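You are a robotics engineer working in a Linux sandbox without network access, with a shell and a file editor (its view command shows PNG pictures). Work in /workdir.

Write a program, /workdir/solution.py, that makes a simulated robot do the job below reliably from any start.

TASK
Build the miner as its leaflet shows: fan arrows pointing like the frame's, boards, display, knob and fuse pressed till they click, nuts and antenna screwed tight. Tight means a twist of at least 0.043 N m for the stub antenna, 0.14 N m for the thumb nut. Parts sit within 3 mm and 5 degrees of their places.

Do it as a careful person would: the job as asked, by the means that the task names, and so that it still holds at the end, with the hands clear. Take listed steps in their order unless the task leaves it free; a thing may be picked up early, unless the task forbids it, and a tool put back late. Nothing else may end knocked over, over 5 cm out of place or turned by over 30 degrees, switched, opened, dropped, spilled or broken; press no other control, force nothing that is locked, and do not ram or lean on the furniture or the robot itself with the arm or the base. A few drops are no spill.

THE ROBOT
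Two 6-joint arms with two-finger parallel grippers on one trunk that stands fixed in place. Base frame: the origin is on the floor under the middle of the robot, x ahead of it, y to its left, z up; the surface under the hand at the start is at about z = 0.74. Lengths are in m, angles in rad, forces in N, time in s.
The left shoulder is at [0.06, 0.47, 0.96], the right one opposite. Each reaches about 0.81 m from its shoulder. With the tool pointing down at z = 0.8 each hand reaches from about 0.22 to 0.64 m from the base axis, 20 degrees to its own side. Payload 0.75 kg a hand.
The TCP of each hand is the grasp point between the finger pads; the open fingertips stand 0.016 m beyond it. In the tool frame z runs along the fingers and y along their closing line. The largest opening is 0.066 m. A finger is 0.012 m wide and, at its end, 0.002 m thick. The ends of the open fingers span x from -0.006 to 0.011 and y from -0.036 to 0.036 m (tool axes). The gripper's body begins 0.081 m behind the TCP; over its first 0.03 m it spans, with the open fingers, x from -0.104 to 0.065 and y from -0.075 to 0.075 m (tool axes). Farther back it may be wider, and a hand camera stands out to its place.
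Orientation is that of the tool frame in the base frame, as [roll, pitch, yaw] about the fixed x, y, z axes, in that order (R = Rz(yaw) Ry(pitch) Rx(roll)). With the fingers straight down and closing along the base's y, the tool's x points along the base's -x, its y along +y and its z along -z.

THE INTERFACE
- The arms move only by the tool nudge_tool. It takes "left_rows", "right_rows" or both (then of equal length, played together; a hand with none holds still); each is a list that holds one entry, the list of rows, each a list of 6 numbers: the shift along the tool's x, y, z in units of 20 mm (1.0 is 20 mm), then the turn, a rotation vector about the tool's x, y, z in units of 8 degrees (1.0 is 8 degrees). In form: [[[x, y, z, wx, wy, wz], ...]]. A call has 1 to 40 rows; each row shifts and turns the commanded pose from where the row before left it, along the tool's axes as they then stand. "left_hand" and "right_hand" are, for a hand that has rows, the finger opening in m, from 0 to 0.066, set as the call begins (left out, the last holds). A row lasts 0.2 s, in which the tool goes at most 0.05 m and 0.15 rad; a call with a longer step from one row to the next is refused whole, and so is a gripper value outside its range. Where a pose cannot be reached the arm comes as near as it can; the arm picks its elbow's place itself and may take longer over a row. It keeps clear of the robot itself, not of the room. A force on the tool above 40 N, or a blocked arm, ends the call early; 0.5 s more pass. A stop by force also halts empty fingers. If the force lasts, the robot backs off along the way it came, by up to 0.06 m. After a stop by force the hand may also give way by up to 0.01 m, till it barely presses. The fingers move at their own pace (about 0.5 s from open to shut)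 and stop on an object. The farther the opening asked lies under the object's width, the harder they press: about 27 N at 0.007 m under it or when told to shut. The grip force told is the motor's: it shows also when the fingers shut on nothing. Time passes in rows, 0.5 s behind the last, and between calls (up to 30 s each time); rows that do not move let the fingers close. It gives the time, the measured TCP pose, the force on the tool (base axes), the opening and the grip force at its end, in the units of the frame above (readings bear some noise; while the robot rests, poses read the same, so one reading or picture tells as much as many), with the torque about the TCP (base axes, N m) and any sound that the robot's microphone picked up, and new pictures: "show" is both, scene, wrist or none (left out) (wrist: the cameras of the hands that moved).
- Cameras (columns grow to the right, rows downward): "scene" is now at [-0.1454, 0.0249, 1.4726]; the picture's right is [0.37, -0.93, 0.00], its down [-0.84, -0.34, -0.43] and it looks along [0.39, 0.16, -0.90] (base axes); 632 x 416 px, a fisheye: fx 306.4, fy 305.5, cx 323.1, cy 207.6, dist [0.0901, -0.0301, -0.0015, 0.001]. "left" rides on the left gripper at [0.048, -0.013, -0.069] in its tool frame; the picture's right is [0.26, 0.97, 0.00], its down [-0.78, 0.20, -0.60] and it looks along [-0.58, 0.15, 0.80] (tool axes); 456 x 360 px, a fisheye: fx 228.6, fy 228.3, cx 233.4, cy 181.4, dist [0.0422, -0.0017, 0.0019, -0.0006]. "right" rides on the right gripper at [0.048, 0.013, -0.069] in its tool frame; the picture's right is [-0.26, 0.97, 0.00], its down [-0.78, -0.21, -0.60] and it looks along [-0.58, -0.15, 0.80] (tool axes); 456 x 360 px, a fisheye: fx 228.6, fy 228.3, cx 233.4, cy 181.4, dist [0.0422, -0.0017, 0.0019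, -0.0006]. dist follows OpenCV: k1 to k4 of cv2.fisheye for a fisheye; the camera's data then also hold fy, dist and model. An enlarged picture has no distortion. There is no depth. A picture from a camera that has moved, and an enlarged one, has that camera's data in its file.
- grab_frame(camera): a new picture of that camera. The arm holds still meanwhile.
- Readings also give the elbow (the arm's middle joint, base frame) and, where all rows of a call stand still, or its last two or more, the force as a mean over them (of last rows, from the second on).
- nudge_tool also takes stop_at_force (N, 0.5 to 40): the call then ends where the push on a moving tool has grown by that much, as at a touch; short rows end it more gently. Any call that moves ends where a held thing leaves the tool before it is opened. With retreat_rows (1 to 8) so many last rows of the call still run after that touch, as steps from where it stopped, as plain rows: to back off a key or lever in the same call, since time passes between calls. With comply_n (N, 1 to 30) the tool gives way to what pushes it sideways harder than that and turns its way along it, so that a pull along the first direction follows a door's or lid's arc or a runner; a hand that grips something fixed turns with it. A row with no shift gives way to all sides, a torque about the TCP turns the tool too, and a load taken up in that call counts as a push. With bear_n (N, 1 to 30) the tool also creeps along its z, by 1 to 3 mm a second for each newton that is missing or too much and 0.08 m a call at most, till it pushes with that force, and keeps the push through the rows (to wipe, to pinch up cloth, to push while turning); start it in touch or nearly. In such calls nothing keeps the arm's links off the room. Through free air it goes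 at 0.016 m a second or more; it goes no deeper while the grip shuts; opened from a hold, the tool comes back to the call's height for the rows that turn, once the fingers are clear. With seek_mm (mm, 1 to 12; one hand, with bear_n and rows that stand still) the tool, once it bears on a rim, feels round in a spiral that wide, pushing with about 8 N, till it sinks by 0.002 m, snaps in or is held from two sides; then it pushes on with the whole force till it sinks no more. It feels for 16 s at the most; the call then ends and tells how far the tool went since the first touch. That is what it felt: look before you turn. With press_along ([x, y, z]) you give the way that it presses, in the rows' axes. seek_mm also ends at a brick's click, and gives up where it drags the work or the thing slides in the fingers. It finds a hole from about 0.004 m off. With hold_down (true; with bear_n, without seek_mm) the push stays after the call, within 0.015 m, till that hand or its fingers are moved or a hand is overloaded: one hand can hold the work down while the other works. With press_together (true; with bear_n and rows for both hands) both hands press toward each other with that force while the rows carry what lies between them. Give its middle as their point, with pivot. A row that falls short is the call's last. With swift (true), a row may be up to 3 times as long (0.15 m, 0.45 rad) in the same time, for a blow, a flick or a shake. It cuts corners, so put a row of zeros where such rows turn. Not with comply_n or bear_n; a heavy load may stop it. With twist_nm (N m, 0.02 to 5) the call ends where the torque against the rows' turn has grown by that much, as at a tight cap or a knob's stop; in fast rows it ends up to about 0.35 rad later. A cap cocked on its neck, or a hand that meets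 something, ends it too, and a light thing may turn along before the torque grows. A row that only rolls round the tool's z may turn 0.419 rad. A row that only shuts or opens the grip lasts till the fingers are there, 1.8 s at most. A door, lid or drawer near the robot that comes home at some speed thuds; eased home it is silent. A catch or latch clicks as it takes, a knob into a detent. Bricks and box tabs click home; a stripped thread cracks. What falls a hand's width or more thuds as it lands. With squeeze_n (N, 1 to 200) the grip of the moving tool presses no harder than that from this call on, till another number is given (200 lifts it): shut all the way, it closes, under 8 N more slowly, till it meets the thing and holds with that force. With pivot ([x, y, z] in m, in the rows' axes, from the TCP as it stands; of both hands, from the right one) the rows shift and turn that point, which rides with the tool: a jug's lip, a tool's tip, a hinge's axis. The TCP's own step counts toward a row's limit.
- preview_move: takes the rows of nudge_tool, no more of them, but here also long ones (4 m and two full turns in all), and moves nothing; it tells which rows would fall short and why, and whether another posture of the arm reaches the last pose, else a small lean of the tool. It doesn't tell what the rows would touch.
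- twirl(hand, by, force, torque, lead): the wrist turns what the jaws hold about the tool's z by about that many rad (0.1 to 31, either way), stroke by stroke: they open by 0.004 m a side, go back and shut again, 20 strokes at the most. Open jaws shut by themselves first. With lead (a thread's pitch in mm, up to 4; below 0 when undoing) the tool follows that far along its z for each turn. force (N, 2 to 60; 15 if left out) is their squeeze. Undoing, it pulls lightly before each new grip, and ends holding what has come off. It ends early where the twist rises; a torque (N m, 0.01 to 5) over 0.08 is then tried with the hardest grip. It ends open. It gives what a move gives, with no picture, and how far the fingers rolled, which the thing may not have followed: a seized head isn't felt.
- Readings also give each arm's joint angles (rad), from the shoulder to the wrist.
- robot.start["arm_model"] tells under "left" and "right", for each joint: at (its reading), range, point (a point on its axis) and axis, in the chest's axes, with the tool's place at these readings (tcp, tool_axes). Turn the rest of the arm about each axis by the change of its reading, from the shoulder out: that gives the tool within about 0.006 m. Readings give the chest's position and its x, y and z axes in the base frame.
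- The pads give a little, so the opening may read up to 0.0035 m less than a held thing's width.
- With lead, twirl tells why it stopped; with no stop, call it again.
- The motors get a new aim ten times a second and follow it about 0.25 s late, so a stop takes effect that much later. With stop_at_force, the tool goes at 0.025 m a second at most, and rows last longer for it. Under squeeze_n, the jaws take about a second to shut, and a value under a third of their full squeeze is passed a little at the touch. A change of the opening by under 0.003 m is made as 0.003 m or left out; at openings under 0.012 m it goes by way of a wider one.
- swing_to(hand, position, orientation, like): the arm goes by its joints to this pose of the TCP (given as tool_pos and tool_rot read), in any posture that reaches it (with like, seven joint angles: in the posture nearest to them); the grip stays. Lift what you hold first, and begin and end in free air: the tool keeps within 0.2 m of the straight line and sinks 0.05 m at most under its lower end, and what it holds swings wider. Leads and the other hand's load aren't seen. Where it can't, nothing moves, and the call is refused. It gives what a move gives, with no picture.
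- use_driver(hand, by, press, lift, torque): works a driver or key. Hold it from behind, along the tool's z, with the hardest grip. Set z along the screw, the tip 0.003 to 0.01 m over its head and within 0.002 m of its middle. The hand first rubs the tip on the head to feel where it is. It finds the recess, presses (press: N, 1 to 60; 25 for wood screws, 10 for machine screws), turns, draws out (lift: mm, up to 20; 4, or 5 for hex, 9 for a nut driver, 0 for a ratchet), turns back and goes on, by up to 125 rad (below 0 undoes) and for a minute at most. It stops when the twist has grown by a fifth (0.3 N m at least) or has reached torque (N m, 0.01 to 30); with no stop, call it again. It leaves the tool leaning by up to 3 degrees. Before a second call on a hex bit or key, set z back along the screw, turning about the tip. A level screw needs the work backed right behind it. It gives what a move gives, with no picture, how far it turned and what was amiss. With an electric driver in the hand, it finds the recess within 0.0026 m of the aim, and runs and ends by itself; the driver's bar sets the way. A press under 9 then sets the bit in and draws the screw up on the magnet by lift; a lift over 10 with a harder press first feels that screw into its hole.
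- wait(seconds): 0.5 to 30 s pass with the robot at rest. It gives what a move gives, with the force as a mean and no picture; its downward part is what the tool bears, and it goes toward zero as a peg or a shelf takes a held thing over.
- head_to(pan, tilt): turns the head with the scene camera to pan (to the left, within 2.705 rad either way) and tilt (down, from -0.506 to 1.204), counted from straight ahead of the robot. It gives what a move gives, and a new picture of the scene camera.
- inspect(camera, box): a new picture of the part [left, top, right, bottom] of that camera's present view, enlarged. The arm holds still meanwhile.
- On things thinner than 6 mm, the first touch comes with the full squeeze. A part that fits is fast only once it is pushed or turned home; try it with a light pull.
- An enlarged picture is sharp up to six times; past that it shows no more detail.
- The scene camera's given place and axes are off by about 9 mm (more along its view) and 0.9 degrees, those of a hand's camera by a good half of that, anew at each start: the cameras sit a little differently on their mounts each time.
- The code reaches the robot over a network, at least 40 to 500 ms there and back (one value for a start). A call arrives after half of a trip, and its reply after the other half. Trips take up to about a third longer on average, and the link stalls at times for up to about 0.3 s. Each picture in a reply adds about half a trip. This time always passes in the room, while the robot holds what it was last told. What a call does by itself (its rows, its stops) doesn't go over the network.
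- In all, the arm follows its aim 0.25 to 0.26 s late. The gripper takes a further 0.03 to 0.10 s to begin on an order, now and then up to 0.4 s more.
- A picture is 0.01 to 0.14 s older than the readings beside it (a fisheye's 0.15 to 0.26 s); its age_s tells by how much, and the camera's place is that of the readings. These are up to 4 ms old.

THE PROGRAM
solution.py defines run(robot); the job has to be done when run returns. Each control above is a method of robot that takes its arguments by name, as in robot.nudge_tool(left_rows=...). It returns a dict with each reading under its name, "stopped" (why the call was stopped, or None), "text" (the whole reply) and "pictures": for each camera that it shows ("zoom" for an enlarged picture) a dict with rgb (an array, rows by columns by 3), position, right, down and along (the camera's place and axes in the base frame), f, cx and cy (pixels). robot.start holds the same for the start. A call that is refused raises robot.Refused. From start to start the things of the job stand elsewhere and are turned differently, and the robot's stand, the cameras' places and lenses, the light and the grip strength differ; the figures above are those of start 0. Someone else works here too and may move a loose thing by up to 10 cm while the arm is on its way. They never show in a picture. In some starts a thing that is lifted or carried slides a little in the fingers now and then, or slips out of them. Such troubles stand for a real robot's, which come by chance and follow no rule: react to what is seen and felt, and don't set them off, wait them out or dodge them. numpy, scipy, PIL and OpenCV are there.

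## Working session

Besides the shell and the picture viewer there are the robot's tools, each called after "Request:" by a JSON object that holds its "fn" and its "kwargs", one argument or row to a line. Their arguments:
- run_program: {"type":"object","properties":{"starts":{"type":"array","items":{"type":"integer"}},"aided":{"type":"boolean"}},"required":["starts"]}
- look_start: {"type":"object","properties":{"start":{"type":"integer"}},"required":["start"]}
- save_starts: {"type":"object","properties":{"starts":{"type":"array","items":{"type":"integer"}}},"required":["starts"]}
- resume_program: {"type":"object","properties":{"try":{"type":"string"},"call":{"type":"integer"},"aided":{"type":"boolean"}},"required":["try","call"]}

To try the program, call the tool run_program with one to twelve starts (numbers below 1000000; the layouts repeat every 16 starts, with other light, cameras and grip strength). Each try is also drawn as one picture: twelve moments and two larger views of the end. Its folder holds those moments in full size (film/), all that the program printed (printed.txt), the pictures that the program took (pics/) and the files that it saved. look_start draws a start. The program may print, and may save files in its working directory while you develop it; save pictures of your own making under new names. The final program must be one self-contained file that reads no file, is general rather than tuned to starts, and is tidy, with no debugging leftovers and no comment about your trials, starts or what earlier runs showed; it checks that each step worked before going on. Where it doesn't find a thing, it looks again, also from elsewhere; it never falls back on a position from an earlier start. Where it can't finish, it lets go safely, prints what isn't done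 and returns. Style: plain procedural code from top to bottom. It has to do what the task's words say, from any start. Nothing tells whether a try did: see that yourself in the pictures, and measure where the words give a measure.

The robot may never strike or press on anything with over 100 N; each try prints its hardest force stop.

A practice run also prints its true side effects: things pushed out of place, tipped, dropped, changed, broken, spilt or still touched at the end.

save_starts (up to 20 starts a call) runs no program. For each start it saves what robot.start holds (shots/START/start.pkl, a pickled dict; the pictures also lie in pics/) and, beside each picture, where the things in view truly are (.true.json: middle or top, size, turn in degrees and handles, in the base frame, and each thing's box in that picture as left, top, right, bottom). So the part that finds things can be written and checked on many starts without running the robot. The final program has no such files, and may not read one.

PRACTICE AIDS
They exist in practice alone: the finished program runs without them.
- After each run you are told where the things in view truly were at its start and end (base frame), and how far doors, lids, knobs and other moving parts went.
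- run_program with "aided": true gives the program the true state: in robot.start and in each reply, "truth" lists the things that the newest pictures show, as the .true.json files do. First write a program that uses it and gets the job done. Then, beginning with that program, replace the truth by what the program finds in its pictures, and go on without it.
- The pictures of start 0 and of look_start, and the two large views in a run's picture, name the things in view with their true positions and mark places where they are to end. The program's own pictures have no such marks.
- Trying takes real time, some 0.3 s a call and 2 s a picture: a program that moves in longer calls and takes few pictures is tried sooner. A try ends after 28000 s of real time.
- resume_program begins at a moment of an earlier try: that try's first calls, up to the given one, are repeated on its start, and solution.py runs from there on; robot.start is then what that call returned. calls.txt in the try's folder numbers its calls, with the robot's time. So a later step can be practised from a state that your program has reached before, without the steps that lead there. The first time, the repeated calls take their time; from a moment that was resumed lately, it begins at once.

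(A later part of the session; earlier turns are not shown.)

```bash
cd /workdir && cat src/80_job.py src/52_kinds.py
```

```text
# ---------------------------------------------------------------- the job

COVERS = ("deck", "control board")


def carry_out(job, plan):
    if np.isinf(plan.cost):
        raise Trouble("no hand can take the part where it has to go")
    log('PLAN', plan.action.__name__, plan.thing.name, plan.arm.name, {k: v for k, v in vars(plan).items() if k in ('grasp', 'next_grasp', 'room')}, 'cost', round(plan.cost, 1), plan.thing.T[:2, 3], [getattr(plan, k)[:3, 3] for k in ('spot', 'meeting') if hasattr(plan, k)])  #D
    job.surveyed = False
    if plan.thing.state == "loose" and plan.action not in (shove, screw_on):
        pick(job, plan)
    plan.action(job, plan)


def lying_on(job, thing):
    above = apply(thing.T, thing.kind.dots) + np.arange(2, 30, 3)[:, None, None] * MM * UP
    return [t for name in COVERS for t in loose(job, name)
            if t is not thing and thing.name != "deck" and distances(above, [(t.model, t.T)]).min() < 1 * MM]


def hindrances(job, name):
    """The loose parts that may hide or hem in the parts of this sort, the likeliest first."""
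    if not loose(job, name):
        return [t for cover_name in COVERS for t in loose(job, cover_name) if on_table(t.kind, t.T) is t.T]
    dots = np.vstack([apply(t.T, t.kind.dots) for t in loose(job, name)])
    movable = [t for t in job.things if t.state == "loose" and t.name != name and t.kind and t.kind.rests]
    gaps = [distances(dots, [(t.model, t.T)]).min() for t in movable]
    return [t for part in loose(job, name) for t in lying_on(job, part)] + [movable[i] for i in np.argsort(gaps) if gaps[i] < 45 * MM]


def moves(job, name, free):
    """The moves that may bring one of the `free` parts of a sort nearer to its place, the most useful first."""
    for thing in [t for t in free if t.tumbled]:
        yield best_plan(job, [thing])
        yield aside_plan(job, thing, [(thing.model, thing.T)])
    orderly = [t for t in free if not t.tumbled]
    yield best_plan(job, orderly)
    for thing in hindrances(job, name) + orderly:
        yield aside_plan(job, thing, [(thing.model, thing.T)])
    yield cheapest(shove_plan(job, thing) for thing in free if not thing.rack and thing.kind.rests + thing.kind.falls)


def next_plan(job, name):
    """The next move toward fitting a part of this sort. Any move but the fitting itself needs a fresh survey of the table."""
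    for held in [arm.held for arm in job.arms if arm.held]:
        plan = best_plan(job, [held]) if held.name == name else NO_PLAN
        return aside_plan(job, held) if np.isinf(plan.cost) else plan
    if not loose(job, name) and job.surveyed:
        look_around(job, name)
    for thing in filter(on_its_thread, loose(job, name)):
        return direct_plan(job, thing)
    free = [t for t in loose(job, name) if t.rack is miner(job)[0]] or [t for t in loose(job, name) if not lying_on(job, t)]
    if not job.surveyed:
        plan = cheapest(direct_plan(job, thing) for thing in [t for t in free if t.tumbled] or free)
        if plan.cost <= FERRY_COST:
            return plan
        survey(job)
        return next_plan(job, name)
    for plan in moves(job, name, free):
        if np.isfinite(plan.cost):
            return plan
    for thing in free:
        lose(job, thing)
    job.lost += [name] * (not free)
    raise Trouble(("no hand can take the %s to its place" if free else "a %s is not to be found") % name)


def free_racks(job):
    """Draws a rack away from the robot's stand if the fingers could not get at all that is in it."""
    for rack in [t for t in racks(job) if len(racked(job, t)) > 1]:
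        parts = racked(job, rack)
        lacks = STAND.high[0] + 37 * MM - min(t.T[0, 3] for t in parts)
        if lacks > 0:
            shifts = min(lacks + 6 * MM, 32 * MM) * np.array([(1, y, 0) for y in (0, 0.5, -0.5, 0.9, -0.9)])
            room = footprint_room(table_map(obstacles(job, [rack] + parts)[1:]), rack.model, shifted(rack.T, shifts))
            plan = easiest_pick(job, max(parts, key=lambda t: t.T[0, 3]))
            log('DRAW', rack.name, shifts[np.minimum(room, 10 * MM).argmax()] / MM, room / MM)  #D
            draw_rack(job, plan, shifts[np.minimum(room, 10 * MM).argmax()])


def find_frame(job):
    for held in [arm.held for arm in job.arms if arm.held]:
        carry_out(job, aside_plan(job, held))
    if not job.surveyed:
        survey(job)
    look_around(job, "frame")
    if lacking(job, "frame"):
        raise Trouble("the frame is not to be found")
    return loose(job, "frame")[0]


def get_ready(job):
    """Learns the errors of arms and cameras, and then takes stock of the table."""
    for arm in sorted(job.arms, key=lambda a: -a.side * tool(a)[1, 3]):
        glide(job, arm, PARKED)
    frame = find_frame(job)
    for arm in job.arms:
        sight_fingers(job, arm)
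    learn_errors(job, frame, 9)
    job.things = [frame]
    survey(job)
    for name in RACKED:
        look_around(job, name)
    stage(job, 'ready')  #D


def set_up_frame(job):
    """Brings the frame to where both hands reach it, first clearing that place."""
    frame = find_frame(job)
    free_racks(job)
    place, done = work_place(job, frame), []
    for thing in [t for part in place.first for t in lying_on(job, part) + [part]]:
        if not any(thing is t for t in done):
            carry_out(job, aside_plan(job, thing, [(MINER, place.T)]))
            done.append(thing)
    if place.new:
        carry_out(job, ferry_plan(job, frame, place.T[None], lambda spots, scene: np.zeros(1)))
    if norm((frame.T - landmark(job, job.mark))[:3, 3]) > 20 * MM:
        learn_errors(job, frame, 4)
    frame.state = "fitted"
    stage(job, 'frame')  #D


def fit_all(job, k):
    for _ in range(16):
        if not free_seats(job, k):
            return
        carry_out(job, next_plan(job, k.name))
        stage(job, k.name.replace(' ', ''))  #D
    raise Stuck("no hand can take the %s to its place" % k.name)


def get_clear(job):
    """Takes the hands up from whatever they are at, opening those that pinch something without carrying it."""
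    for arm in job.arms:
        if not arm.held and arm.squeeze > 5 and arm.opening > 0.35:
            set_fingers(job, arm, arm.opening + 10, rows=3)
        lift_clear(job, arm, 0)


def persevere(job, step, *arguments):
    """Does a step of the job. After each mishap it gets clear, takes a fresh look at the table and goes on from there."""
    for attempt in range(7):
        try:
            if attempt:
                get_clear(job)
                survey(job)
            return step(job, *arguments)
        except Trouble as trouble:
            job.trouble = str(trouble)
            log('TROUBLE', trouble); stage(job, 'trouble')  #D
    raise Stuck(job.trouble)


def withdraw(job):
    """Sets down what the hands hold and parks them. If there is no way to do that, they just open."""
    try:
        get_clear(job)
        for held in [arm.held for arm in job.arms if arm.held]:
            carry_out(job, aside_plan(job, held))
        park(job)
    except (Trouble, job.robot.Refused):
        for arm in job.arms:
            set_fingers(job, arm, arm.opening + 12)


def run(robot):
    job = new_job(robot)
    try:
        persevere(job, get_ready)
        persevere(job, set_up_frame)
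        for k in list(KINDS.values())[1:]:
            persevere(job, fit_all, k)
    except (Stuck, robot.Refused) as reason:
        print("Stopped:", reason)
        log('STUCK', reason)  #D
    withdraw(job)
    undone = ["%s (%d)" % (k.name, len(free_seats(job, k))) for k in KINDS.values() if free_seats(job, k)]
    print("Not fitted: " + ", ".join(undone) if undone else "The miner is built.")
# ---------------------------------------------------------------- how each part is held and where it belongs

LEANS = (0, -10, 10, -20, 20, -30, 30, -38, 38, -46, 46)


def grasps(width, x, y, z, closings, leans=LEANS, ahead=0.0, lying=pose(), fine=True):
    """Grasps with the fingertips over (x, y) and their lowest corner at the height z of a part at the pose `lying`.

    Those that are not `fine` serve only to move it on the table."""
    return [(inv(lying) @ at(x, y, z + 5 * abs(np.sin(lean * DEG)), pointing_down(yaw * DEG, lean * DEG))
             @ at(ahead) @ inv(FINGERTIPS), width, fine) for yaw in closings for lean in leans]


def kind(name, m, holds, turns=1, base=None, seats=(), depth=0, pins=((0, 0, 0),), drop=0, rests=(pose(),), falls=(),
         blocks=(), push=0, twist=0, run=0, pitch=0.8, looks=None):
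    """A sort of part, which looks the same after each of `turns` even turns and is set down at the poses `rests`.

    It goes to the `seats` on its `base`, where its `pins` enter `depth` millimetres higher up. There it is let go
    `drop` millimetres short, or it needs a push or a twist. If it falls, it may come to lie at the poses `falls`;
    it is then taken by one of its `blocks`, which are boxes with the axes along which the fingers can shut on them."""
    poses, widths, fine = map(np.array, zip(*holds))
    return Record(name=name, model=m, looks=looks or m, size=norm(m.high - m.low) / MM, dots=dotted(m, 6), grasps=poses,
                  widths=widths, fine=fine, extra=2.0 * ~fine, off_table={}, base=base, seats=np.array(seats),
                  turns=at(R=rz(np.arange(turns) * 2 * np.pi / turns)), depth=depth, pins=np.array(pins) * MM, drop=drop,
                  rests=rests, falls=falls, blocks=blocks, push=push, twist=twist, run=run, pitch=pitch)


def on_side(y, z, angle=90):
    return at(0, y, z, rx(angle * DEG))


def on_end(x, z, angle=-90):
    return at(x, 0, z, ry(angle * DEG))


ALONG_X, ALONG_Y = (90, -90), (0, 180)
FUSE_FLAT, DISPLAY_AT_REST, BAR_OVER = on_side(12.5, 2.5), on_side(0, -2.1, 21.3), on_side(0, 8, 180)
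FAN_ROLLS = [at(z=30, R=rx(a * DEG)) @ at(z=-30) for a in (0, 90, -90, 180)]
KINDS = {k.name: k for k in (
    kind("frame", FRAME, grasps(7.6, 0, 0, 9, ALONG_Y, LEANS[:5])),
    kind("fan", FAN, grasps(20, 0, 0, 45, ALONG_X), 1, "frame", [at(a * 66.55, 0, 14) for a in BOTH], 70,
         ((0, -30, 0), (0, 30, 0)), drop=1, falls=(on_end(30, 10), on_end(-30, 10, 90), *FAN_ROLLS[1:]),
         blocks=[("x", -10, 10, -28, 28, 0, 60), ("y", -10, 10, -30, 30, 3, 57), ("z", -10, 10, -27, 27, 0, 60)]),
    kind("fan guard", GUARD, grasps(2.5, 0, 0, 59, (0,), LEANS[:7]), 2, "frame",
         [at(a * 80.7, 0, 14, rz(90 * DEG)) for a in BOTH], 70, ((-32, 0, 0), (32, 0, 0)), drop=4, rests=(), looks=GRILLE,
         falls=(on_side(34.5, 1.25),), blocks=[("xy", -32.5, 32.5, -1.25, 1.25, 0, 69)]),
    kind("hash board", BOARD, grasps(1.7, -11, 0, 51, ALONG_Y, LEANS[:5]), 1, "frame",
         [at(0, y, 10.5) for y in (0, 22, -22)], 36.4, ((-51, 0, 7), (51, 0, 7)), rests=(), push=34, looks=FINNED_BOARD,
         falls=(on_side(35.2, 10.9), on_side(-35.2, 1.9, -88)),
         blocks=[("yz", -51.5, 51.5, -0.85, 0.85, 7, 63.4), ("y", -44, 44, -10.9, 1.4, 10, 47.6),
                 ("z", -44, 44, -10.9, -0.85, 10, 47.6)]),
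    kind("bus bar", BAR, grasps(12, 0, 0, 1.5, (0,)) + grasps(60, 0, 0, 1.5, (90,), fine=False), 2, "frame",
         [at(a * 30, 0, 74.8, rz(90 * DEG)) for a in BOTH], 7.7, ((-22, 0, 0), (22, 0, 0)),
         falls=(on_side(4, 6),), blocks=[("xyz", -30, 30, -6, 6, 0, 8)]),
    kind("side panel", PANEL, grasps(3.2, 0, 0, 63, (0,), LEANS[:9]), 2, "frame", [at(0, a * 39.5, 6.2) for a in BOTH], 77.8,
         ((-60, 0, 0), (60, 0, 0)), drop=2, rests=(), blocks=[("y", -60, 60, -1.6, 1.6, 0, 77)]),
    kind("deck", DECK, grasps(7.6, 0, 30, 14, ALONG_Y), 1, "frame", [at(0, 0, 84)], 8.4, ((-70, -38, 0), (70, 38, 0)),
         blocks=[("y", -33.8, 33.8, 26.2, 33.8, 20, 27.9), ("z", -85, 85, -45, 45, 0, 2)]),
    kind("thumb nut", NUT, grasps(19.8, 0, 0, 5.5, (0,), ahead=1.5), 18, "deck", [at(a * 70, a * 38, 2) for a in BOTH], 6.4,
         twist=0.14, run=36, falls=(on_end(8, 9.9), on_side(0, 13, 180)),
         blocks=[("y", -0.5, 0.5, -9.9, 9.9, 4, 13), ("z", -4, 4, -4, 4, 0, 13)]),
    kind("control board", CONTROL, grasps(6, -10, 6, 2.6, ALONG_Y, LEANS[:7]) + grasps(16.4, -10, 6, 2.6, ALONG_X, fine=False)
         + grasps(6, -10, 6, 2.6, ALONG_Y, LEANS[7:], fine=False), 1, "deck", [at(-6, -16, 8.4)], 4.1,
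         ((-28, 16, 0), (28, -16, 0)), push=30, blocks=[("yz", -32, 32, -20, 20, 0, 1.6)]),
    kind("display", DISPLAY, grasps(36, 0, 3, 4.5, ALONG_X) + grasps(20, 0, -2.8, 1.5, ALONG_Y, lying=DISPLAY_AT_REST, fine=False),
         1, "control board", [at(-10, 0, 3.2)], 5.6, ((-6, 6, 0), (6, 6, 0)), rests=(DISPLAY_AT_REST,), push=30,
         falls=(on_side(0, 12, 180),), blocks=[("xyz", -18, 18, -10, 10, 6, 12)]),
    kind("knob", KNOB, grasps(15.8, 0, 0, 3, (0,), ahead=1), 18, "control board", [at(20, 2, 8)], 9.1, push=30,
         falls=(on_end(7, 7.9), on_side(0, 13.6, 180)), blocks=[("y", -0.5, 0.5, -7.9, 7.9, 0, 13.3), ("z", -5, 5, -5, 5, 0, 13.6)]),
    kind("antenna", ANTENNA, grasps(12.6, 0, 0, 11, (0,), ahead=1.5), 18, "deck", [at(-64, 24, 5)], 5.3, twist=0.043, run=18,
         falls=(on_end(20, 6.4),), blocks=[("y", -0.5, 0.5, -6.3, 6.3, 2, 32)]),
    kind("fuse", FUSE, grasps(5, 0, 0, 10.5, (0,), LEANS[:5]) + grasps(19.1, 0, 0, 10.5, (90,), LEANS[:5])
         + grasps(19.1, 0, -0.5, 0.9, ALONG_X, lying=FUSE_FLAT) + grasps(18.7, 0, 3, 0.7, ALONG_Y, lying=FUSE_FLAT, fine=False),
         2, "deck", [at(59, -22, 5.5)], 6.5, ((-7, 0, 0), (7, 0, 0)), rests=(FUSE_FLAT,), push=30,
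         blocks=[("xy", -9.55, 9.55, -2.5, 2.5, 6.4, 18.7)]))}
```

```bash
cd /workdir && cat src/72_choose.py
```

```text
# ---------------------------------------------------------------- choosing hand, grasp and place

FERRY_COST, NO_PLAN = 5.0, Record(cost=np.inf, action=None)
CELL, CORNER = 2 * MM, np.array([0.0, -0.8])


def strain(arm, T):
    """How awkward it is to hold the tool at the poses T; infinite where the arm cannot."""
    q = posture(arm, T)
    lean, spare = np.arccos(np.clip(-T[..., 2, 2], -1, 1)), leeway(arm, q)
    cost = (lean / (25 * DEG)) ** 2 + (np.maximum(0.95 - q[..., 2], 0) / 0.33) ** 2 + (np.maximum(0.2 - spare, 0) / 0.15) ** 2
    return np.where(spare > 0.02, cost, np.inf)


def least_opening(width):
    return np.clip(width + 7, 13, 66)


def hold_costs(arm, k, places, above, scene=None, usable=True):
    """The cost of each grasp (columns) of a part at each place (rows) and `above` it, with its room in the scene."""
    cost = np.full((len(places), len(k.grasps)), np.inf)
    for g in np.flatnonzero(usable & np.isfinite(k.extra) & ((places[:, 2, :3] @ k.grasps[:, :3, 2].T).min(0) < -0.4)):
        T = places @ k.grasps[g]
        cost[:, g] = strain(arm, np.array([T, raised(T, above)])).max(0)
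    for width in np.unique(k.widths) if scene is not None else ():
        i, g = np.nonzero(np.isfinite(cost) & (k.widths == width))
        if len(i):
            room = hand_room(arm, places[i] @ k.grasps[g], least_opening(width), scene)
            cost[i, g] += np.where(room > 0.1 * MM, (np.maximum(3 * MM - room, 0) / (3 * MM)) ** 2, np.inf)
    return cost + k.extra


def clearance(thing):
    """How high over its grasp the hand has to be for the fingertips to pass over a thing."""
    return (thing.model.high[2] - (thing.kind.grasps[0] @ FINGERTIPS)[2, 3]) / MM + 20 + 8 * thing.tumbled


DEPTHS = np.array([-42, -28, -16, -9, -4, -1, 1.2, 2.2, 3.2, 4.5, 6.5, 9, 12])
STEEP_LEANS = (0, -20, 20, -35, 35, -46, 46, -58, 58)


def pinch_sites(k, T):
    """Where the fingers can shut on a part at the pose T.

    Gives the width, the part's pose in axes that have y across it and z upward, and x, top and bottom in these."""
    for axes, *sides in k.blocks:
        low, high = np.reshape(sides, (3, 2)).T
        for across in np.eye(3)[["xyz".index(axis) for axis in axes]]:
            up = unit(T[2, :3] * (1 - across) + 1e-9 * np.roll(across, 1))
            R = np.array([np.cross(across, up), across, up])
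            points = (np.array(list(product(*np.linspace(low, high, 25).T))) - (low + high) / 2) @ R.T
            reach = points[:, 0].max()
            for x in reach * np.array([0, -0.8, 0.8, -0.33, 0.33][:1 + 2 * (reach > 12) + 2 * (reach > 40)]):
                heights = points[np.abs(points[:, 0] - x) < 3, 2]
                yield across @ (high - low), pose(R=R) @ at(*-(low + high) / 2), x, heights.max(), heights.min()


def with_pinches(job, name, T, scene):
    """A sort of part with more grasps, which suit the way it lies at the pose T and go as deep as there is room."""
    k, holds = KINDS[name], []
    for width, lying, x, top, bottom in pinch_sites(k, T):
        depths = DEPTHS[DEPTHS < top - bottom + 6]
        ways = np.array([[G for G, *_ in grasps(width, x, 0, top - depth, ALONG_Y, STEEP_LEANS, lying=lying)] for depth in depths])
        for way in ways.swapaxes(0, 1):
            depth = 0
            if (T @ way[0])[2, 2] < -0.4:
                round_hand = hand_room(job.arms[0], T @ way, least_opening(width), scene)
                from_part = distances(carried(way, hand_dots(1, round(width + 1))[0]), [(k.model, pose())]).min(-1)
                depth = max(depths[np.logical_and.accumulate((round_hand > 0.4 * MM) & (from_part > -0.3 * MM))], default=0)
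            G = way[np.argmax(depths == depth)]
            off_centre = abs(lying[0, :3] @ ((G @ FINGERTIPS)[:3, 3] - k.model.middle)) / (40 * MM)
            holds.append((G, width, False, 2 + off_centre + (max(5 - depth, 0) / 1.5) ** 2 if depth > 0 else np.inf))
    more = {field: np.concatenate([vars(k)[field], values]) for field, values in zip(("grasps", "widths", "fine", "extra"), zip(*holds))}
    log('  pinches', name, Counter([round(h[1], 1) for h in holds if np.isfinite(h[3])]))  #D
    return Record(**{**vars(k), **more, "off_table": {}})


SKEWS = np.array([0, 18, -18, 36, -36]) * DEG


def starts(thing):
    """The turns in which a thing can be taken. A small one may also be taken askew, as it swings round between the fingers."""
    k = thing.kind
    if thing.rack or len(k.turns) > 2 or norm(k.model.high - k.model.low) > 0.1:
        return k.turns
    pivots = (thing.T @ k.turns @ k.grasps[0] @ FINGERTIPS)[:, :3, 3]
    return np.concatenate([inv(thing.T) @ pose(pivots, rz(a)) @ pose(-pivots) @ thing.T @ k.turns for a in SKEWS])


def failures(arm, k):
    """How often each grasp has failed. They count against it, so that a new try goes differently."""
    return np.array([arm.failed[k.name, g] for g in range(len(k.grasps))])


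def holder_of(job, thing):
    """The holder in which a fuse stands, if any. It may be wedged there, and comes out best when taken by its ends, from the side."""
    upright = thing.name == "fuse" and tilt(thing.T) < 10 * DEG
    return next((t for t in loose(job, "holder") if upright and distances(thing.T[:3, 3], [(t.model, t.T)]) < 3 * MM), None)


def pick_costs(job, arm, thing, scene=None):
    """The cost of each grasp (columns) of a thing in each of its starts (rows)."""
    k = thing.kind
    if thing.state == "held":
        return np.where((np.arange(len(k.grasps)) == arm.grasp) & (arm.held is thing), 0, np.inf)[None]
    scene = obstacles(job, [thing]) if scene is None else scene
    costs = hold_costs(arm, k, thing.T @ starts(thing), clearance(thing), scene)
    skews = np.abs(SKEWS[np.arange(len(costs)) // len(k.turns), None])
    costs += np.where((skews > 0) & (k.widths > 12), np.inf, skews / (5 * DEG))
    costs[1:, len(KINDS[k.name].grasps):] = np.inf
    if holder_of(job, thing):
        costs += 20 * ((k.widths < 12) | (k.grasps[:, 2, 2] < -0.8) | ~k.fine)
    return costs + 2 * failures(arm, k)


def cramp(arm, k, T):
    """The cost of fitting a part with the arm nearly stretched out, or with the hand too near the stand to push."""
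    corners = hand_model(arm.side, 20).corners[-32:]
    room = distances(carried(raised(T, -k.push), corners), [(STAND, pose())]).min(-1)
    return (np.maximum(12 * MM - room, 0) / (10 * MM)) ** 2 + (np.maximum(0.8 - posture(arm, T)[:, 2], 0) / 0.1) ** 2


def seat_costs(arm, k, seats, scene=None):
    """The cost of each grasp (last axis) in each turn of a part on each of the seats."""
    places = raised(seats[:, None] @ k.turns, k.drop)
    usable = k.fine & ((k.twist == 0) | (k.grasps[:, 2, 2] < -0.999))
    cost = hold_costs(arm, k, places.reshape(-1, 4, 4), k.depth + 14, scene, usable).reshape(len(seats), len(k.turns), -1)
    seat, turn, g = np.nonzero(np.isfinite(cost))
    cost[seat, turn, g] += cramp(arm, k, places[seat, turn] @ k.grasps[g])
    if k.twist and len(k.turns) > 2:
        cost += np.abs(STROKE - arm.side * posture(arm, places[:, :, None] @ k.grasps)[..., 5]) / 2
    return cost


def free_seats(job, k):
    taken = [t.place for t in fitted(job, k.name)]
    return [n for n in range(len(k.seats)) if n not in taken]


def on_its_thread(thing):
    return bool(thing.rack and thing.kind.twist)


def seats_for(job, thing):
    """The seats that a thing may go to."""
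    k = thing.kind
    nearest = norm((fitted(job, k.base)[0].T @ k.seats - thing.T)[:, :3, 3]).argmin()
    return [nearest] if on_its_thread(thing) else free_seats(job, k)


def seat_options(job, arm, thing):
    k = thing.kind
    seats = fitted(job, k.base)[0].T @ k.seats[seats_for(job, thing)]
    return seat_costs(arm, k, seats, obstacles(job, [thing])) + failures(arm, k)


def easiest_pick(job, thing):
    costs = np.array([pick_costs(job, arm, thing) for arm in job.arms])
    arm, start, g = np.unravel_index(costs.argmin(), costs.shape)
    if np.isinf(costs.min()):
        raise Trouble("no hand can take the %s" % thing.name)
    return Record(thing=thing, arm=job.arms[arm], grasp=g, start=starts(thing)[start])


def direct_plan(job, thing):
    """The easiest way to take a thing to a seat in one go. Each try that has failed in the present hold counts against that."""
    plans = []
    for arm in job.arms:
        picks, seats = pick_costs(job, arm, thing), seat_options(job, arm, thing)
        picks += 3 * arm.tries ** 2 * (arm.held is thing)
        g = (picks.min(0) + 1.5 * seats.min((0, 1))).argmin()
        place, turned = np.unravel_index(seats[..., g].argmin(), seats.shape[:2])
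        plans.append(Record(thing=thing, arm=arm, grasp=g, cost=picks[:, g].min() + 1.5 * seats[..., g].min(),
                            start=starts(thing)[picks[:, g].argmin()], action=screw_on if on_its_thread(thing) else fit_part,
                            place=seats_for(job, thing)[place], turned=thing.kind.turns[turned]))
    return cheapest(plans)


def table_map(scene):
    """How far each cell of the table is from the things of a scene."""
    free = np.ones((500, 800), np.uint8)
    for m, T in scene:
        cells = np.round((apply(T, m.outline)[:, :2] - CORNER) / CELL).astype(np.int32)
        cv2.fillConvexPoly(free, cv2.convexHull(cells[:, ::-1].copy()), 0)
    return cv2.distanceTransform(free, cv2.DIST_L2, 5) * CELL


def footprint_room(table, m, places):
    sides = [np.linspace(a, b, int((b - a) / (12 * MM)) + 2) for a, b in zip(m.low, m.high)]
    points = np.array(np.meshgrid(sides[0], sides[1], sides[2][[0, -1]])).reshape(3, -1).T
    cells = np.round((carried(places, points)[..., :2] - CORNER) / CELL).astype(int)
    return table[tuple(np.moveaxis(np.clip(cells, 0, np.array(table.shape) - 1), -1, 0))].min(-1)


def table_spots(xs, ys, turns):
    x, y, yaw = (a.ravel() for a in np.meshgrid(xs, ys, np.arange(turns) * 2 * np.pi / turns))
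    return pose(np.c_[x, y, np.full(len(x), TABLE)], rz(yaw))


def off_table(side, k, level):
    """Which grasps of a part keep the hand off the table. `level` is that row of the part's pose which gives heights."""
    if (side, *level) not in k.off_table:
        hands = (hand_dots(side, round(least_opening(width))) for width in k.widths)
        k.off_table[(side, *level)] = np.array([(apply(G, dots) @ level[:3] + level[3] - extra).min() > TABLE + 0.1 * MM
                                                for G, (dots, extra) in zip(k.grasps, hands)])
    return k.off_table[(side, *level)]


def spot_costs(arm, thing, spots, scene=None, usable=True):
    """The cost of each grasp (columns) of a thing on each spot (rows) of the table, which is taken as bare without a scene."""
    usable = usable & off_table(arm.side, thing.kind, spots[0, 2].round(5))
    return hold_costs(arm, thing.kind, spots, clearance(thing), scene, usable)


def crowding(room):
    return (np.maximum(55 * MM - room, 0) / (25 * MM)) ** 2


def ferry_plan(job, thing, spots, later, reserved=()):
    """The easiest way to set a thing down on one of the spots; later(spots, scene) is what each will cost afterwards."""
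    scene = obstacles(job, [thing]) + list(reserved)
    room, on_deck = footprint_room(table_map(scene), thing.model, spots), spots[:, 2, 3] > DECK_TOP - 5 * MM
    awkward = np.where(on_deck, 7, crowding(room)) + 2 * norm(spots[:, :2, 3] - thing.T[:2, 3])
    spots, awkward = spots[on_deck | (room > 14 * MM)], awkward[on_deck | (room > 14 * MM)]
    picks = [(arm, pick_costs(job, arm, thing)) for arm in job.arms]
    picks = [(arm, costs) for arm, costs in picks if np.isfinite(costs).any() and len(spots)]
    options, extra = [], later(spots, None) + awkward if picks else 0
    for arm, costs in picks:
        both = costs.min(0) + spot_costs(arm, thing, spots, None, np.isfinite(costs.min(0)))
        options += [(least, n, arm, costs) for n, least in enumerate(both.min(1) + extra)]
    best = NO_PLAN
    for count, (least, n, arm, costs) in enumerate(sorted(options, key=lambda o: o[0])):
        if least >= best.cost - 0.3 or count > (3000 if best is NO_PLAN else 150):
            break
        cost = costs.min(0) + spot_costs(arm, thing, spots[n:n + 1], scene, np.isfinite(costs.min(0)))[0] + awkward[n]
        cost += later(spots[n:n + 1], scene) if cost.min() < best.cost else 0
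        if cost.min() < best.cost:
            g = cost.argmin()
            best = Record(thing=thing, arm=arm, grasp=g, start=starts(thing)[costs[:, g].argmin()], cost=cost[g],
                          action=set_down, spot=spots[n])
    return best


def resting_spots(rest):
    return table_spots(np.arange(0.25, 0.58, 0.025), np.arange(-0.45, 0.46, 0.03), 12) @ rest


def staging_spots(job, k):
    """Where a part may wait for a new grasp: on the table, or, if it is small, on one of two bare places of the deck."""
    small = (k.model.high - k.model.low)[:2].max() < 21 * MM
    on_deck = [deck.T @ at(x, y, 2, rz(np.arange(24) * 15 * DEG)) @ k.rests[0]
               for deck in fitted(job, "deck") if small for x, y in ((-58, -6), (50, 8))]
    return np.concatenate([resting_spots(k.rests[0]), *on_deck])


def some_turns(k):
    return k.turns[::max(len(k.turns) // 6, 1)]


def onward_costs(job, thing, seats):
    """Tells what it costs to take a thing from a spot onward, given the cost of each grasp there for each arm."""
    return lambda spots, scene: np.min([(spot_costs(arm, thing, spots @ turned, scene, np.isfinite(seat)) + 1.5 * seat).min(1)
                                        for arm, seat in zip(job.arms, seats) for turned in some_turns(thing.kind)], axis=0)


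def aside_plan(job, thing, reserved=()):
    """The easiest way to put a thing where it is handy and in nobody's way.

    If it cannot be set upright, it is laid so that the next grasp can bring it nearer to that, or at least is easy."""
    k = thing.kind
    plans = [ferry_plan(job, thing, resting_spots(rest), onward_costs(job, thing, (0, 0)), reserved) for rest in k.rests]
    for n, spots in enumerate(map(resting_spots, k.falls if cheapest(plans) is NO_PLAN else ())):
        then, righting = Record(**{**vars(thing), "kind": with_pinches(job, k.name, spots[0], [])}), [30 * len(k.rests)] * 2
        for step, rest in enumerate(k.rests and k.rests + k.falls[:min(n, 1)]):
            righting = np.minimum(righting, np.transpose([spot_costs(arm, then, resting_spots(rest)).min(0) + 15 * step for arm in job.arms]))
        plans.append(ferry_plan(job, thing, spots, onward_costs(job, then, np.transpose(righting)), reserved))
    return cheapest(plans)


def passing_room(mover, hold, width, still, its_hold, its_width):
    """The room that a hand has, on its way to or from a hold on a part, beside the other hand that holds the part."""
    body = [(hand_model(still.side, round(its_width)), its_hold)]
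    ways = ((width, 0), (least_opening(width + 5), 0), (least_opening(width + 5), 12), (least_opening(width + 5), 28))
    return min((distances(apply(hold @ at(z=-back), dots), body) - extra).min()
               for dots, extra, back in [(*hand_dots(mover.side, round(opening)), back) for opening, back in ways])


def meeting_costs(arm, T, back):
    """The cost of each tool pose in mid air, to which the hand has to come from its own side and from `back` behind it."""
    cost, facing = np.full(len(T), np.inf), (arm.side * T[:, 1, 2] < -0.1) & (T[:, 2, 2] < 0.2)
    cost[facing] = np.maximum(strain(arm, T[facing]), strain(arm, T[facing] @ at(z=-back)))
    return cost


def handover_plan(job, thing, giver):
    """The easiest way for a hand to pass a thing to the other one, so that this holds it as its seat needs."""
    k, taker, scene = thing.kind, other(job, giver), obstacles(job, [thing])
    picks, seats = pick_costs(job, giver, thing), seat_options(job, taker, thing).min((0, 1))
    places = np.array(np.meshgrid((0.36, 0.46), (-0.12, 0, 0.12), (0.92, 1.0, 1.08))).reshape(3, -1).T
    meetings = pose(np.repeat(places, 1500, axis=0), Rotation.random(1500 * len(places), random_state=0).as_matrix())
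    risk = 10 * (meetings[:, 2, 3] - 0.92) + crowding(footprint_room(table_map(scene), KNOB, meetings)) / 2
    meetings = meetings @ pose(-k.model.middle)
    gives = [(g, meeting_costs(giver, meetings @ k.grasps[g], 40) + picks[:, g].min() + risk)
             for g in np.flatnonzero(np.isfinite(picks.min(0)))]
    takes = [(h, turned, meeting_costs(taker, meetings @ turned @ k.grasps[h], clearance(thing) + 30) + 1.5 * seats[h])
             for h in np.flatnonzero(np.isfinite(seats)) for turned in k.turns if gives]
    best = NO_PLAN
    for (g, give), (h, turned, take) in sorted(product(gives, takes), key=lambda pair: (pair[0][-1] + pair[1][-1]).min()):
        if (give + take).min() >= best.cost:
            break
        holds = (giver, k.grasps[g], k.widths[g]), (taker, turned @ k.grasps[h], k.widths[h])
        room = min(passing_room(*holds[0], *holds[1]), passing_room(*holds[1], *holds[0]))
        order = np.argsort(give + take)[:30 * (room > 1.5 * MM)]
        cost = (give + take)[order] + (max(12 * MM - room, 0) / (3 * MM)) ** 2
        if len(order) and cost[0] < best.cost:
            cost[np.any([hand_room(arm, meetings[order] @ hold, 66, scene) < 25 * MM for arm, hold, _ in holds], axis=0)] = np.inf
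            if cost.min() < best.cost:
                best = Record(thing=thing, arm=giver, grasp=g, start=starts(thing)[picks[:, g].argmin()], cost=cost.min(),
                              action=hand_over, meeting=meetings[order[cost.argmin()]], turned=turned, next_grasp=h)
                best.room = room  #D
    return best


def shove_plan(job, thing):
    """The easiest way to push a thing over the table, with shut fingers, to where there is more room round it."""
    scene, dots, best = obstacles(job, [thing]), apply(thing.T, thing.kind.dots), NO_PLAN
    table, later = table_map(scene), onward_costs(job, thing, (0, 0))
    yaw, lean = (a.ravel() for a in np.meshgrid(np.arange(0, 360, 15) * DEG, np.array(LEANS) * DEG))
    for way in rz(np.arange(0, 360, 15) * DEG)[:, :, 0]:
        steps = np.arange(0, 71, 10)[:, None] * MM * way
        room = footprint_room(table, thing.model, shifted(thing.T, steps))
        if room.min() < min(room[0] - 2 * MM, 10 * MM):
            continue
        behind = dots.mean(0) + (((dots - dots.mean(0)) @ way).min() - 10 * MM) * way
        T = raised(pose((*behind[:2], TABLE), pointing_down(yaw, lean)), 1 + 5 * np.abs(np.sin(lean))) @ inv(FINGERTIPS)
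        outcome = min(later(shifted(thing.T, steps[-2:-1]), scene)[0], 12) + 3 * crowding(room[-2])
        for arm in job.arms:
            cost = outcome + np.max([strain(arm, at_once) for at_once in (raised(T, 40), T, shifted(T, steps[-1]))], axis=0)
            for i in np.argsort(cost)[:np.sum(cost < best.cost)]:
                down = hand_room(arm, raised(T[i], np.array([2, 12, 25, 40])), 0, obstacles(job)).min()
                if down > 2 * MM and hand_room(arm, raised(shifted(T[i], steps), 2), 0, scene).min() > 2 * MM:
                    best = Record(thing=thing, arm=arm, cost=cost[i], action=shove, behind=T[i], shift=steps[-1])
                    break
    return best


def cheapest(plans):
    return min(plans, key=lambda plan: plan.cost, default=NO_PLAN)


def best_plan(job, things):
    """The easiest next move toward fitting one of these things: straight to a seat, to a handier spot, or to the other hand."""
    plan = cheapest(direct_plan(job, thing) for thing in things)
    for thing in [t for t in things if t.kind.rests and plan.cost > FERRY_COST]:
        seats = [seat_options(job, arm, thing).min((0, 1)) + FERRY_COST / 1.5 for arm in job.arms]
        plan = cheapest([plan, ferry_plan(job, thing, staging_spots(job, thing.kind), onward_costs(job, thing, seats))])
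    if np.isinf(plan.cost):
        plan = cheapest(handover_plan(job, thing, arm) for thing in things for arm in job.arms
                        if (thing.tumbled or not thing.kind.rests) and len(thing.kind.turns) <= 2)
    return plan


def seats_on_frame(k):
    return k.seats if k.base == "frame" else seats_on_frame(KINDS[k.base])[0] @ k.seats


def work_costs(job, places):
    """How hard the whole job would be with the frame at each of these places."""
    total = np.zeros(len(places))
    for k in list(KINDS.values())[1:]:
        seats = (places[:, None] @ seats_on_frame(k)).reshape(-1, 4, 4)
        plain = Record(**{**vars(k), "turns": k.turns[:2]})
        costs = 1.5 * np.stack([seat_costs(arm, plain, seats).min(1).reshape(len(places), len(k.seats), -1) for arm in job.arms], 2)
        picks = [np.array([pick_costs(job, arm, t, []).min(0) for arm in job.arms]) for t in job.things if t.kind is k]
        picks += [np.array([[FERRY_COST], [0.0]])] * (len(k.seats) - len(picks))
        each = [(costs + (np.minimum(p, p.min() + FERRY_COST + 1) if k.rests else p)).min((2, 3)) for p in picks]
        total += np.min([sum(np.minimum(e[:, n], 100) for e, n in zip(each, order))
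                         for order in permutations(range(len(k.seats)))], axis=0)
    return total


MINER = model([box(BLACK, -85, 85, -48, 48, 0, 100), box(BLACK, -38, 34, -36, 34, 100, 115), box(BLACK, -71, -57, 17, 31, 100, 146)])


def can_take(job, thing, scene, ways=1):
    return sum(np.isfinite(pick_costs(job, arm, thing, scene)).sum() for arm in job.arms) >= ways


def work_place(job, frame):
    """Where the frame is best built on, and the loose parts that have to be moved first. Its own place is the first in line."""
    parts = [t for t in job.things if t is not frame and t.kind and t.kind.rests]
    fixed = obstacles(job, parts + [frame])
    places = table_spots(np.arange(0.26, 0.47, 0.02), np.arange(-0.08, 0.17, 0.02), 24)
    places = np.r_[frame.T[None], places[footprint_room(table_map(fixed), FRAME, places) > 20 * MM]]
    room = footprint_room(table_map(fixed), FRAME, places)
    near = np.array([footprint_room(table_map([(t.model, t.T)]), FRAME, places) < 30 * MM for t in parts]).reshape(-1, len(places))
    near[:, 0] = False
    picks = [pick_costs(job, arm, frame).min(0) for arm in job.arms]
    least = work_costs(job, places) + (np.maximum(45 * MM - room, 0) / (15 * MM)) ** 2 + 4 * near.sum(0)
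    least[1:] += 3 + np.min([(p + spot_costs(arm, frame, places[1:])).min(1) for arm, p in zip(job.arms, picks)], axis=0)
    best, handy = NO_PLAN, [can_take(job, t, fixed) for t in parts]
    for n in np.argsort(least)[:60]:
        if least[n] >= best.cost:
            break
        if n and np.isinf([p + spot_costs(arm, frame, places[n:n + 1], fixed) for arm, p in zip(job.arms, picks)]).all():
            continue
        first = [t for t, flags, free in zip(parts, near, handy)
                 if flags[n] or (free and not can_take(job, t, fixed + [(MINER, places[n])], 2))]
        stuck = [t for t in first if not can_take(job, t, fixed + [(FRAME, frame.T)])]
        cost = least[n] + 4 * (len(first) - near[:, n].sum()) + 50 * len(stuck)
        if cost < best.cost:
            best = Record(cost=cost, T=places[n], new=n > 0, first=first)
    log('work place', best.T[:2, 3], heading(best.T) / DEG, best.cost, 'stay', least[0], [t.name for t in best.first])  #D
    return best
```

```bash
cd /workdir && awk '$1>=380 && $1<=620' runs/095_start21/log.txt | grep -v "call \|HAND at" | cut -c1-200 | head -90; ls runs/095_start21 | grep -i "fallen\|^f[0-9]"
```

```text
f043.pkl
f070.pkl
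f071.pkl
f072.pkl
f073.pkl
f074.pkl
f075.pkl
f086.pkl
f087.pkl
f088.pkl
f089.pkl
f090.pkl
f091.pkl
f095.pkl
f096.pkl
f097.pkl
f098.pkl
f099.pkl
f100.pkl
f104.pkl
f105.pkl
f106.pkl
f107.pkl
f108.pkl
f109.pkl
f113.pkl
f114.pkl
f115.pkl
f116.pkl
f117.pkl
f118.pkl
f122.pkl
f123.pkl
f124.pkl
f125.pkl
f126.pkl
f127.pkl
f133.pkl
f134.pkl
f135.pkl
f136.pkl
f137.pkl
f138.pkl
f139.pkl
f143.pkl
f144.pkl
f145.pkl
o043_fallen.jpg
o070_fallen.jpg
o071_fallen.jpg
o072_fallen.jpg
o073_fallen.jpg
o074_fallen.jpg
o075_fallen.jpg
o086_fallen.jpg
o087_fallen.jpg
o088_fallen.jpg
o089_fallen.jpg
o090_fallen.jpg
o091_fallen.jpg
o095_fallen.jpg
o096_fallen.jpg
o097_fallen.jpg
o098_fallen.jpg
o099_fallen.jpg
o100_fallen.jpg
o104_fallen.jpg
o105_fallen.jpg
o106_fallen.jpg
o107_fallen.jpg
o108_fallen.jpg
o109_fallen.jpg
o113_fallen.jpg
o114_fallen.jpg
o115_fallen.jpg
o116_fallen.jpg
o117_fallen.jpg
o118_fallen.jpg
o122_fallen.jpg
o123_fallen.jpg
o124_fallen.jpg
o125_fallen.jpg
o126_fallen.jpg
o127_fallen.jpg
o133_fallen.jpg
o134_fallen.jpg
o135_fallen.jpg
o136_fallen.jpg
o137_fallen.jpg
o138_fallen.jpg
o139_fallen.jpg
o143_fallen.jpg
o144_fallen.jpg
o145_fallen.jpg
```

```bash
cd /workdir && grep -v "call \|HAND at" runs/095_start21/log.txt | grep -n "INJ\|inject\|TROUBLE\|FOUND\|rival\|niche\|PLAN\|STUCK" | cut -c1-170 | head -70; head -5 runs/095_start21/log.txt
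```

```text
92:[ 147] PLAN set_down frame right {'grasp': np.int64(7)} cost 2.0 [ 0.49 -0.07] [array([0.28, 0.  , 0.74])]
120:[ 207] PLAN fit_part fan left {'grasp': np.int64(0)} cost 0.0 [0.33 0.34] []
126:[ 214] INJECT fan [0.345, 0.278, 0.83] in frame [array([287.,   9.,  90.])]
127:[ 215] TROUBLE the fan has slipped from the left hand
133:[ 255]    rival fan [332. 290. 753.] 93 [0.82 0.79 0.56 0.77] False
134:[ 256]    rival fan [332. 290. 753.] 90 [0.8  0.79 0.5  0.76] False
135:[ 257]    rival fan [332. 290. 753.] 87 [0.8  0.79 0.48 0.77] False
136:[ 257]    rival fan [332. 290. 753.] 90 [0.79 0.75 0.53 0.77] False
137:[ 258]    rival fan [337. 293. 752.] 118 [0.11 0.33 0.08 0.41] False
138:[ 258]    rival fan [332. 290. 753.] 90 [0.79 0.75 0.53 0.77] False
139:[ 259]    rival fan [332. 290. 753.] 90 [0.8  0.79 0.5  0.76] False
140:[ 259]    rival fan [332. 290. 753.] 87 [0.8  0.79 0.48 0.77] False
141:[ 259]    rival fan [319. 296. 745.] 24 [0.   0.2  0.12 0.46] False
142:[ 259]    rival fan [292.  57. 781.] 3 [0.   0.28 0.   0.  ] False
143:[ 259]    rival fan [257. -68. 782.] 2 [0.  0.3 0.  0. ] False
144:[ 260]   FOUND fan [332. 290. 753.] up [-1.   -0.   -0.06] snapped False False 1.38
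153:[ 274] PLAN set_down fan left {'grasp': np.int64(81)} cost 15.6 [0.31 0.27] [array([0.33, 0.33, 0.74])]
161:[ 293] PLAN fit_part fan left {'grasp': np.int64(0)} cost 0.0 [0.33 0.33] []
190:[ 336] PLAN set_down fan left {'grasp': np.int64(17)} cost 9.0 [0.67 0.2 ] [array([0.58, 0.36, 0.74])]
198:[ 355] PLAN fit_part fan left {'grasp': np.int64(13)} cost 0.4 [0.58 0.36] []
225:[ 387] PLAN fit_part fan guard left {'grasp': np.int64(0)} cost 0.0 [0.49 0.19] []
232:[ 396] INJECT fan guard [0.482, 0.191, 0.785] in frame [array([ 238., -146.,   45.])]
233:[ 397] TROUBLE the fan guard has slipped from the left hand
239:[ 440]    rival fan guard [486. 193. 779.] 1 [0.   0.15 0.   0.15] True
240:[ 440]    rival fan guard [293.  73. 784.] 3 [0.   0.51 0.   0.  ] False
241:[ 441]    rival fan guard [261. -76. 789.] 2 [0.  0.7 0.  0. ] False
243:[ 459]    rival fan guard [487. 193. 779.] 0 [0.   0.17 0.   0.12] True
244:[ 459]    rival fan guard [293.  73. 784.] 3 [0.   0.51 0.   0.  ] False
245:[ 460]    rival fan guard [261. -76. 789.] 2 [0.  0.7 0.  0. ] False
247:[ 471]    rival fan guard [479. 194. 775.] 1 [0.   0.17 0.   0.18] False
248:[ 472]    rival fan guard [294.  70. 785.] 7 [0.   0.49 0.   0.  ] False
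249:[ 472]    rival fan guard [261. -76. 789.] 2 [0.  0.7 0.  0. ] False
251:[ 486]    rival fan guard [489. 192. 782.] 0 [0.   0.18 0.   0.19] True
252:[ 486]    rival fan guard [296.  73. 782.] 6 [0.   0.65 0.   0.  ] False
253:[ 486]    rival fan guard [261. -76. 789.] 2 [0.  0.7 0.  0. ] False
255:[ 498]    rival fan guard [488. 192. 779.] 0 [0.   0.16 0.   0.2 ] True
256:[ 498]    rival fan guard [293.  73. 784.] 3 [0.   0.51 0.   0.  ] False
257:[ 499]    rival fan guard [261. -76. 789.] 2 [0.  0.7 0.  0. ] False
259:[ 511]    rival fan guard [488. 193. 779.] 0 [0.   0.17 0.   0.26] True
260:[ 511]    rival fan guard [293.  73. 784.] 3 [0.   0.51 0.   0.  ] False
261:[ 511]    rival fan guard [261. -76. 789.] 2 [0.  0.7 0.  0. ] False
262:[ 511] PLAN fit_part fan guard left {'grasp': np.int64(0)} cost 0.0 [0.52 0.19] []
292:[ 553]    niche fan guard [ 1.68 -2.57  0.25  0.03  0.03 -0.96] 0.14 221
293:[ 553]    niche fan guard [ 0.8   2.69  1.43 -0.54  0.97 -0.03] 0.24 215
294:[ 554]    niche fan guard [-3.92  4.2  -2.93 -0.55 -2.32  3.1 ] 0.67 114
297:[ 556]    niche fan guard [-3.17 -3.49  0.14  0.81 -0.32  0.19] 0.12 146
298:[ 556]    niche fan guard [ 1.51  2.72 -1.18 -0.03 -0.64  0.49] 0.28 141
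299:[ 556]    niche fan guard [0. 0. 0. 0. 0. 0.] 0.0 0
302:[ 559]    niche fan guard [0. 0. 0. 0. 0. 0.] 0.0 0
303:[ 559]    niche fan guard [0. 0. 0. 0. 0. 0.] 0.0 0
304:[ 559]    niche fan guard [-3.77 -2.39  0.24 -2.64 -0.47 -0.96] 0.56 237
307:[ 560] TROUBLE no hand can take the fan guard to its place
313:[ 591]    rival fan guard [484. 193. 779.] 0 [0.   0.08 0.   0.  ] True
314:[ 591]    rival fan guard [512. 192. 779.] 0 [0.   0.05 0.   0.  ] True
315:[ 591]    rival fan guard [262. -73. 775.] 2 [0. 0. 0. 0.] False
317:[ 601]    rival fan guard [484. 193. 779.] 0 [0.   0.08 0.   0.  ] True
318:[ 602]    rival fan guard [512. 192. 779.] 0 [0.   0.05 0.   0.  ] True
319:[ 602]    rival fan guard [258. -74. 777.] 4 [0. 0. 0. 0.] False
321:[ 614]    rival fan guard [484. 193. 779.] 0 [0.   0.08 0.   0.  ] True
322:[ 614]    rival fan guard [512. 192. 779.] 0 [0.   0.05 0.   0.  ] True
323:[ 614]    rival fan guard [253. -75. 785.] 2 [0.02 0.74 0.   0.  ] False
325:[ 627]    rival fan guard [484. 193. 779.] 0 [0.   0.08 0.   0.  ] True
326:[ 627]    rival fan guard [512. 192. 779.] 0 [0.   0.05 0.   0.  ] True
327:[ 627]    rival fan guard [253. -75. 785.] 2 [0.02 0.74 0.   0.  ] False
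329:[ 638]    rival fan guard [484. 193. 779.] 0 [0.   0.09 0.   0.18] True
330:[ 638]    rival fan guard [512. 192. 779.] 0 [0.   0.05 0.   0.  ] True
331:[ 639]    rival fan guard [253. -75. 785.] 2 [0.02 0.74 0.   0.  ] False
333:[ 650]    rival fan guard [484. 193. 779.] 0 [0.   0.08 0.   0.1 ] True
334:[ 650]    rival fan guard [512. 191. 779.] 0 [0.   0.05 0.   0.03] True
335:[ 650]    rival fan guard [253. -75. 785.] 2 [0.02 0.74 0.   0.  ] False
[  12]    seen frame [487.49 -73.84 739.19] -84 0 [0.76 0.7  0.83 1.   0.91]
[  19]    seen board rack [345.73 173.36 740.49] -121 0 [0.66 0.64 0.67 1.   0.9 ]
[  20]    seen panel rack [525.68 183.12 740.66] -93 0 [0.7  0.68 0.72 1.   0.94]
[  21]    seen deck [ 481.39 -238.29  748.96] 7 11 [0.84 0.76 0.93 1.   0.84]
[  23]    seen fan [327.78 337.93 740.08] 47 0 [0.74 0.68 0.81 1.   0.99]
```

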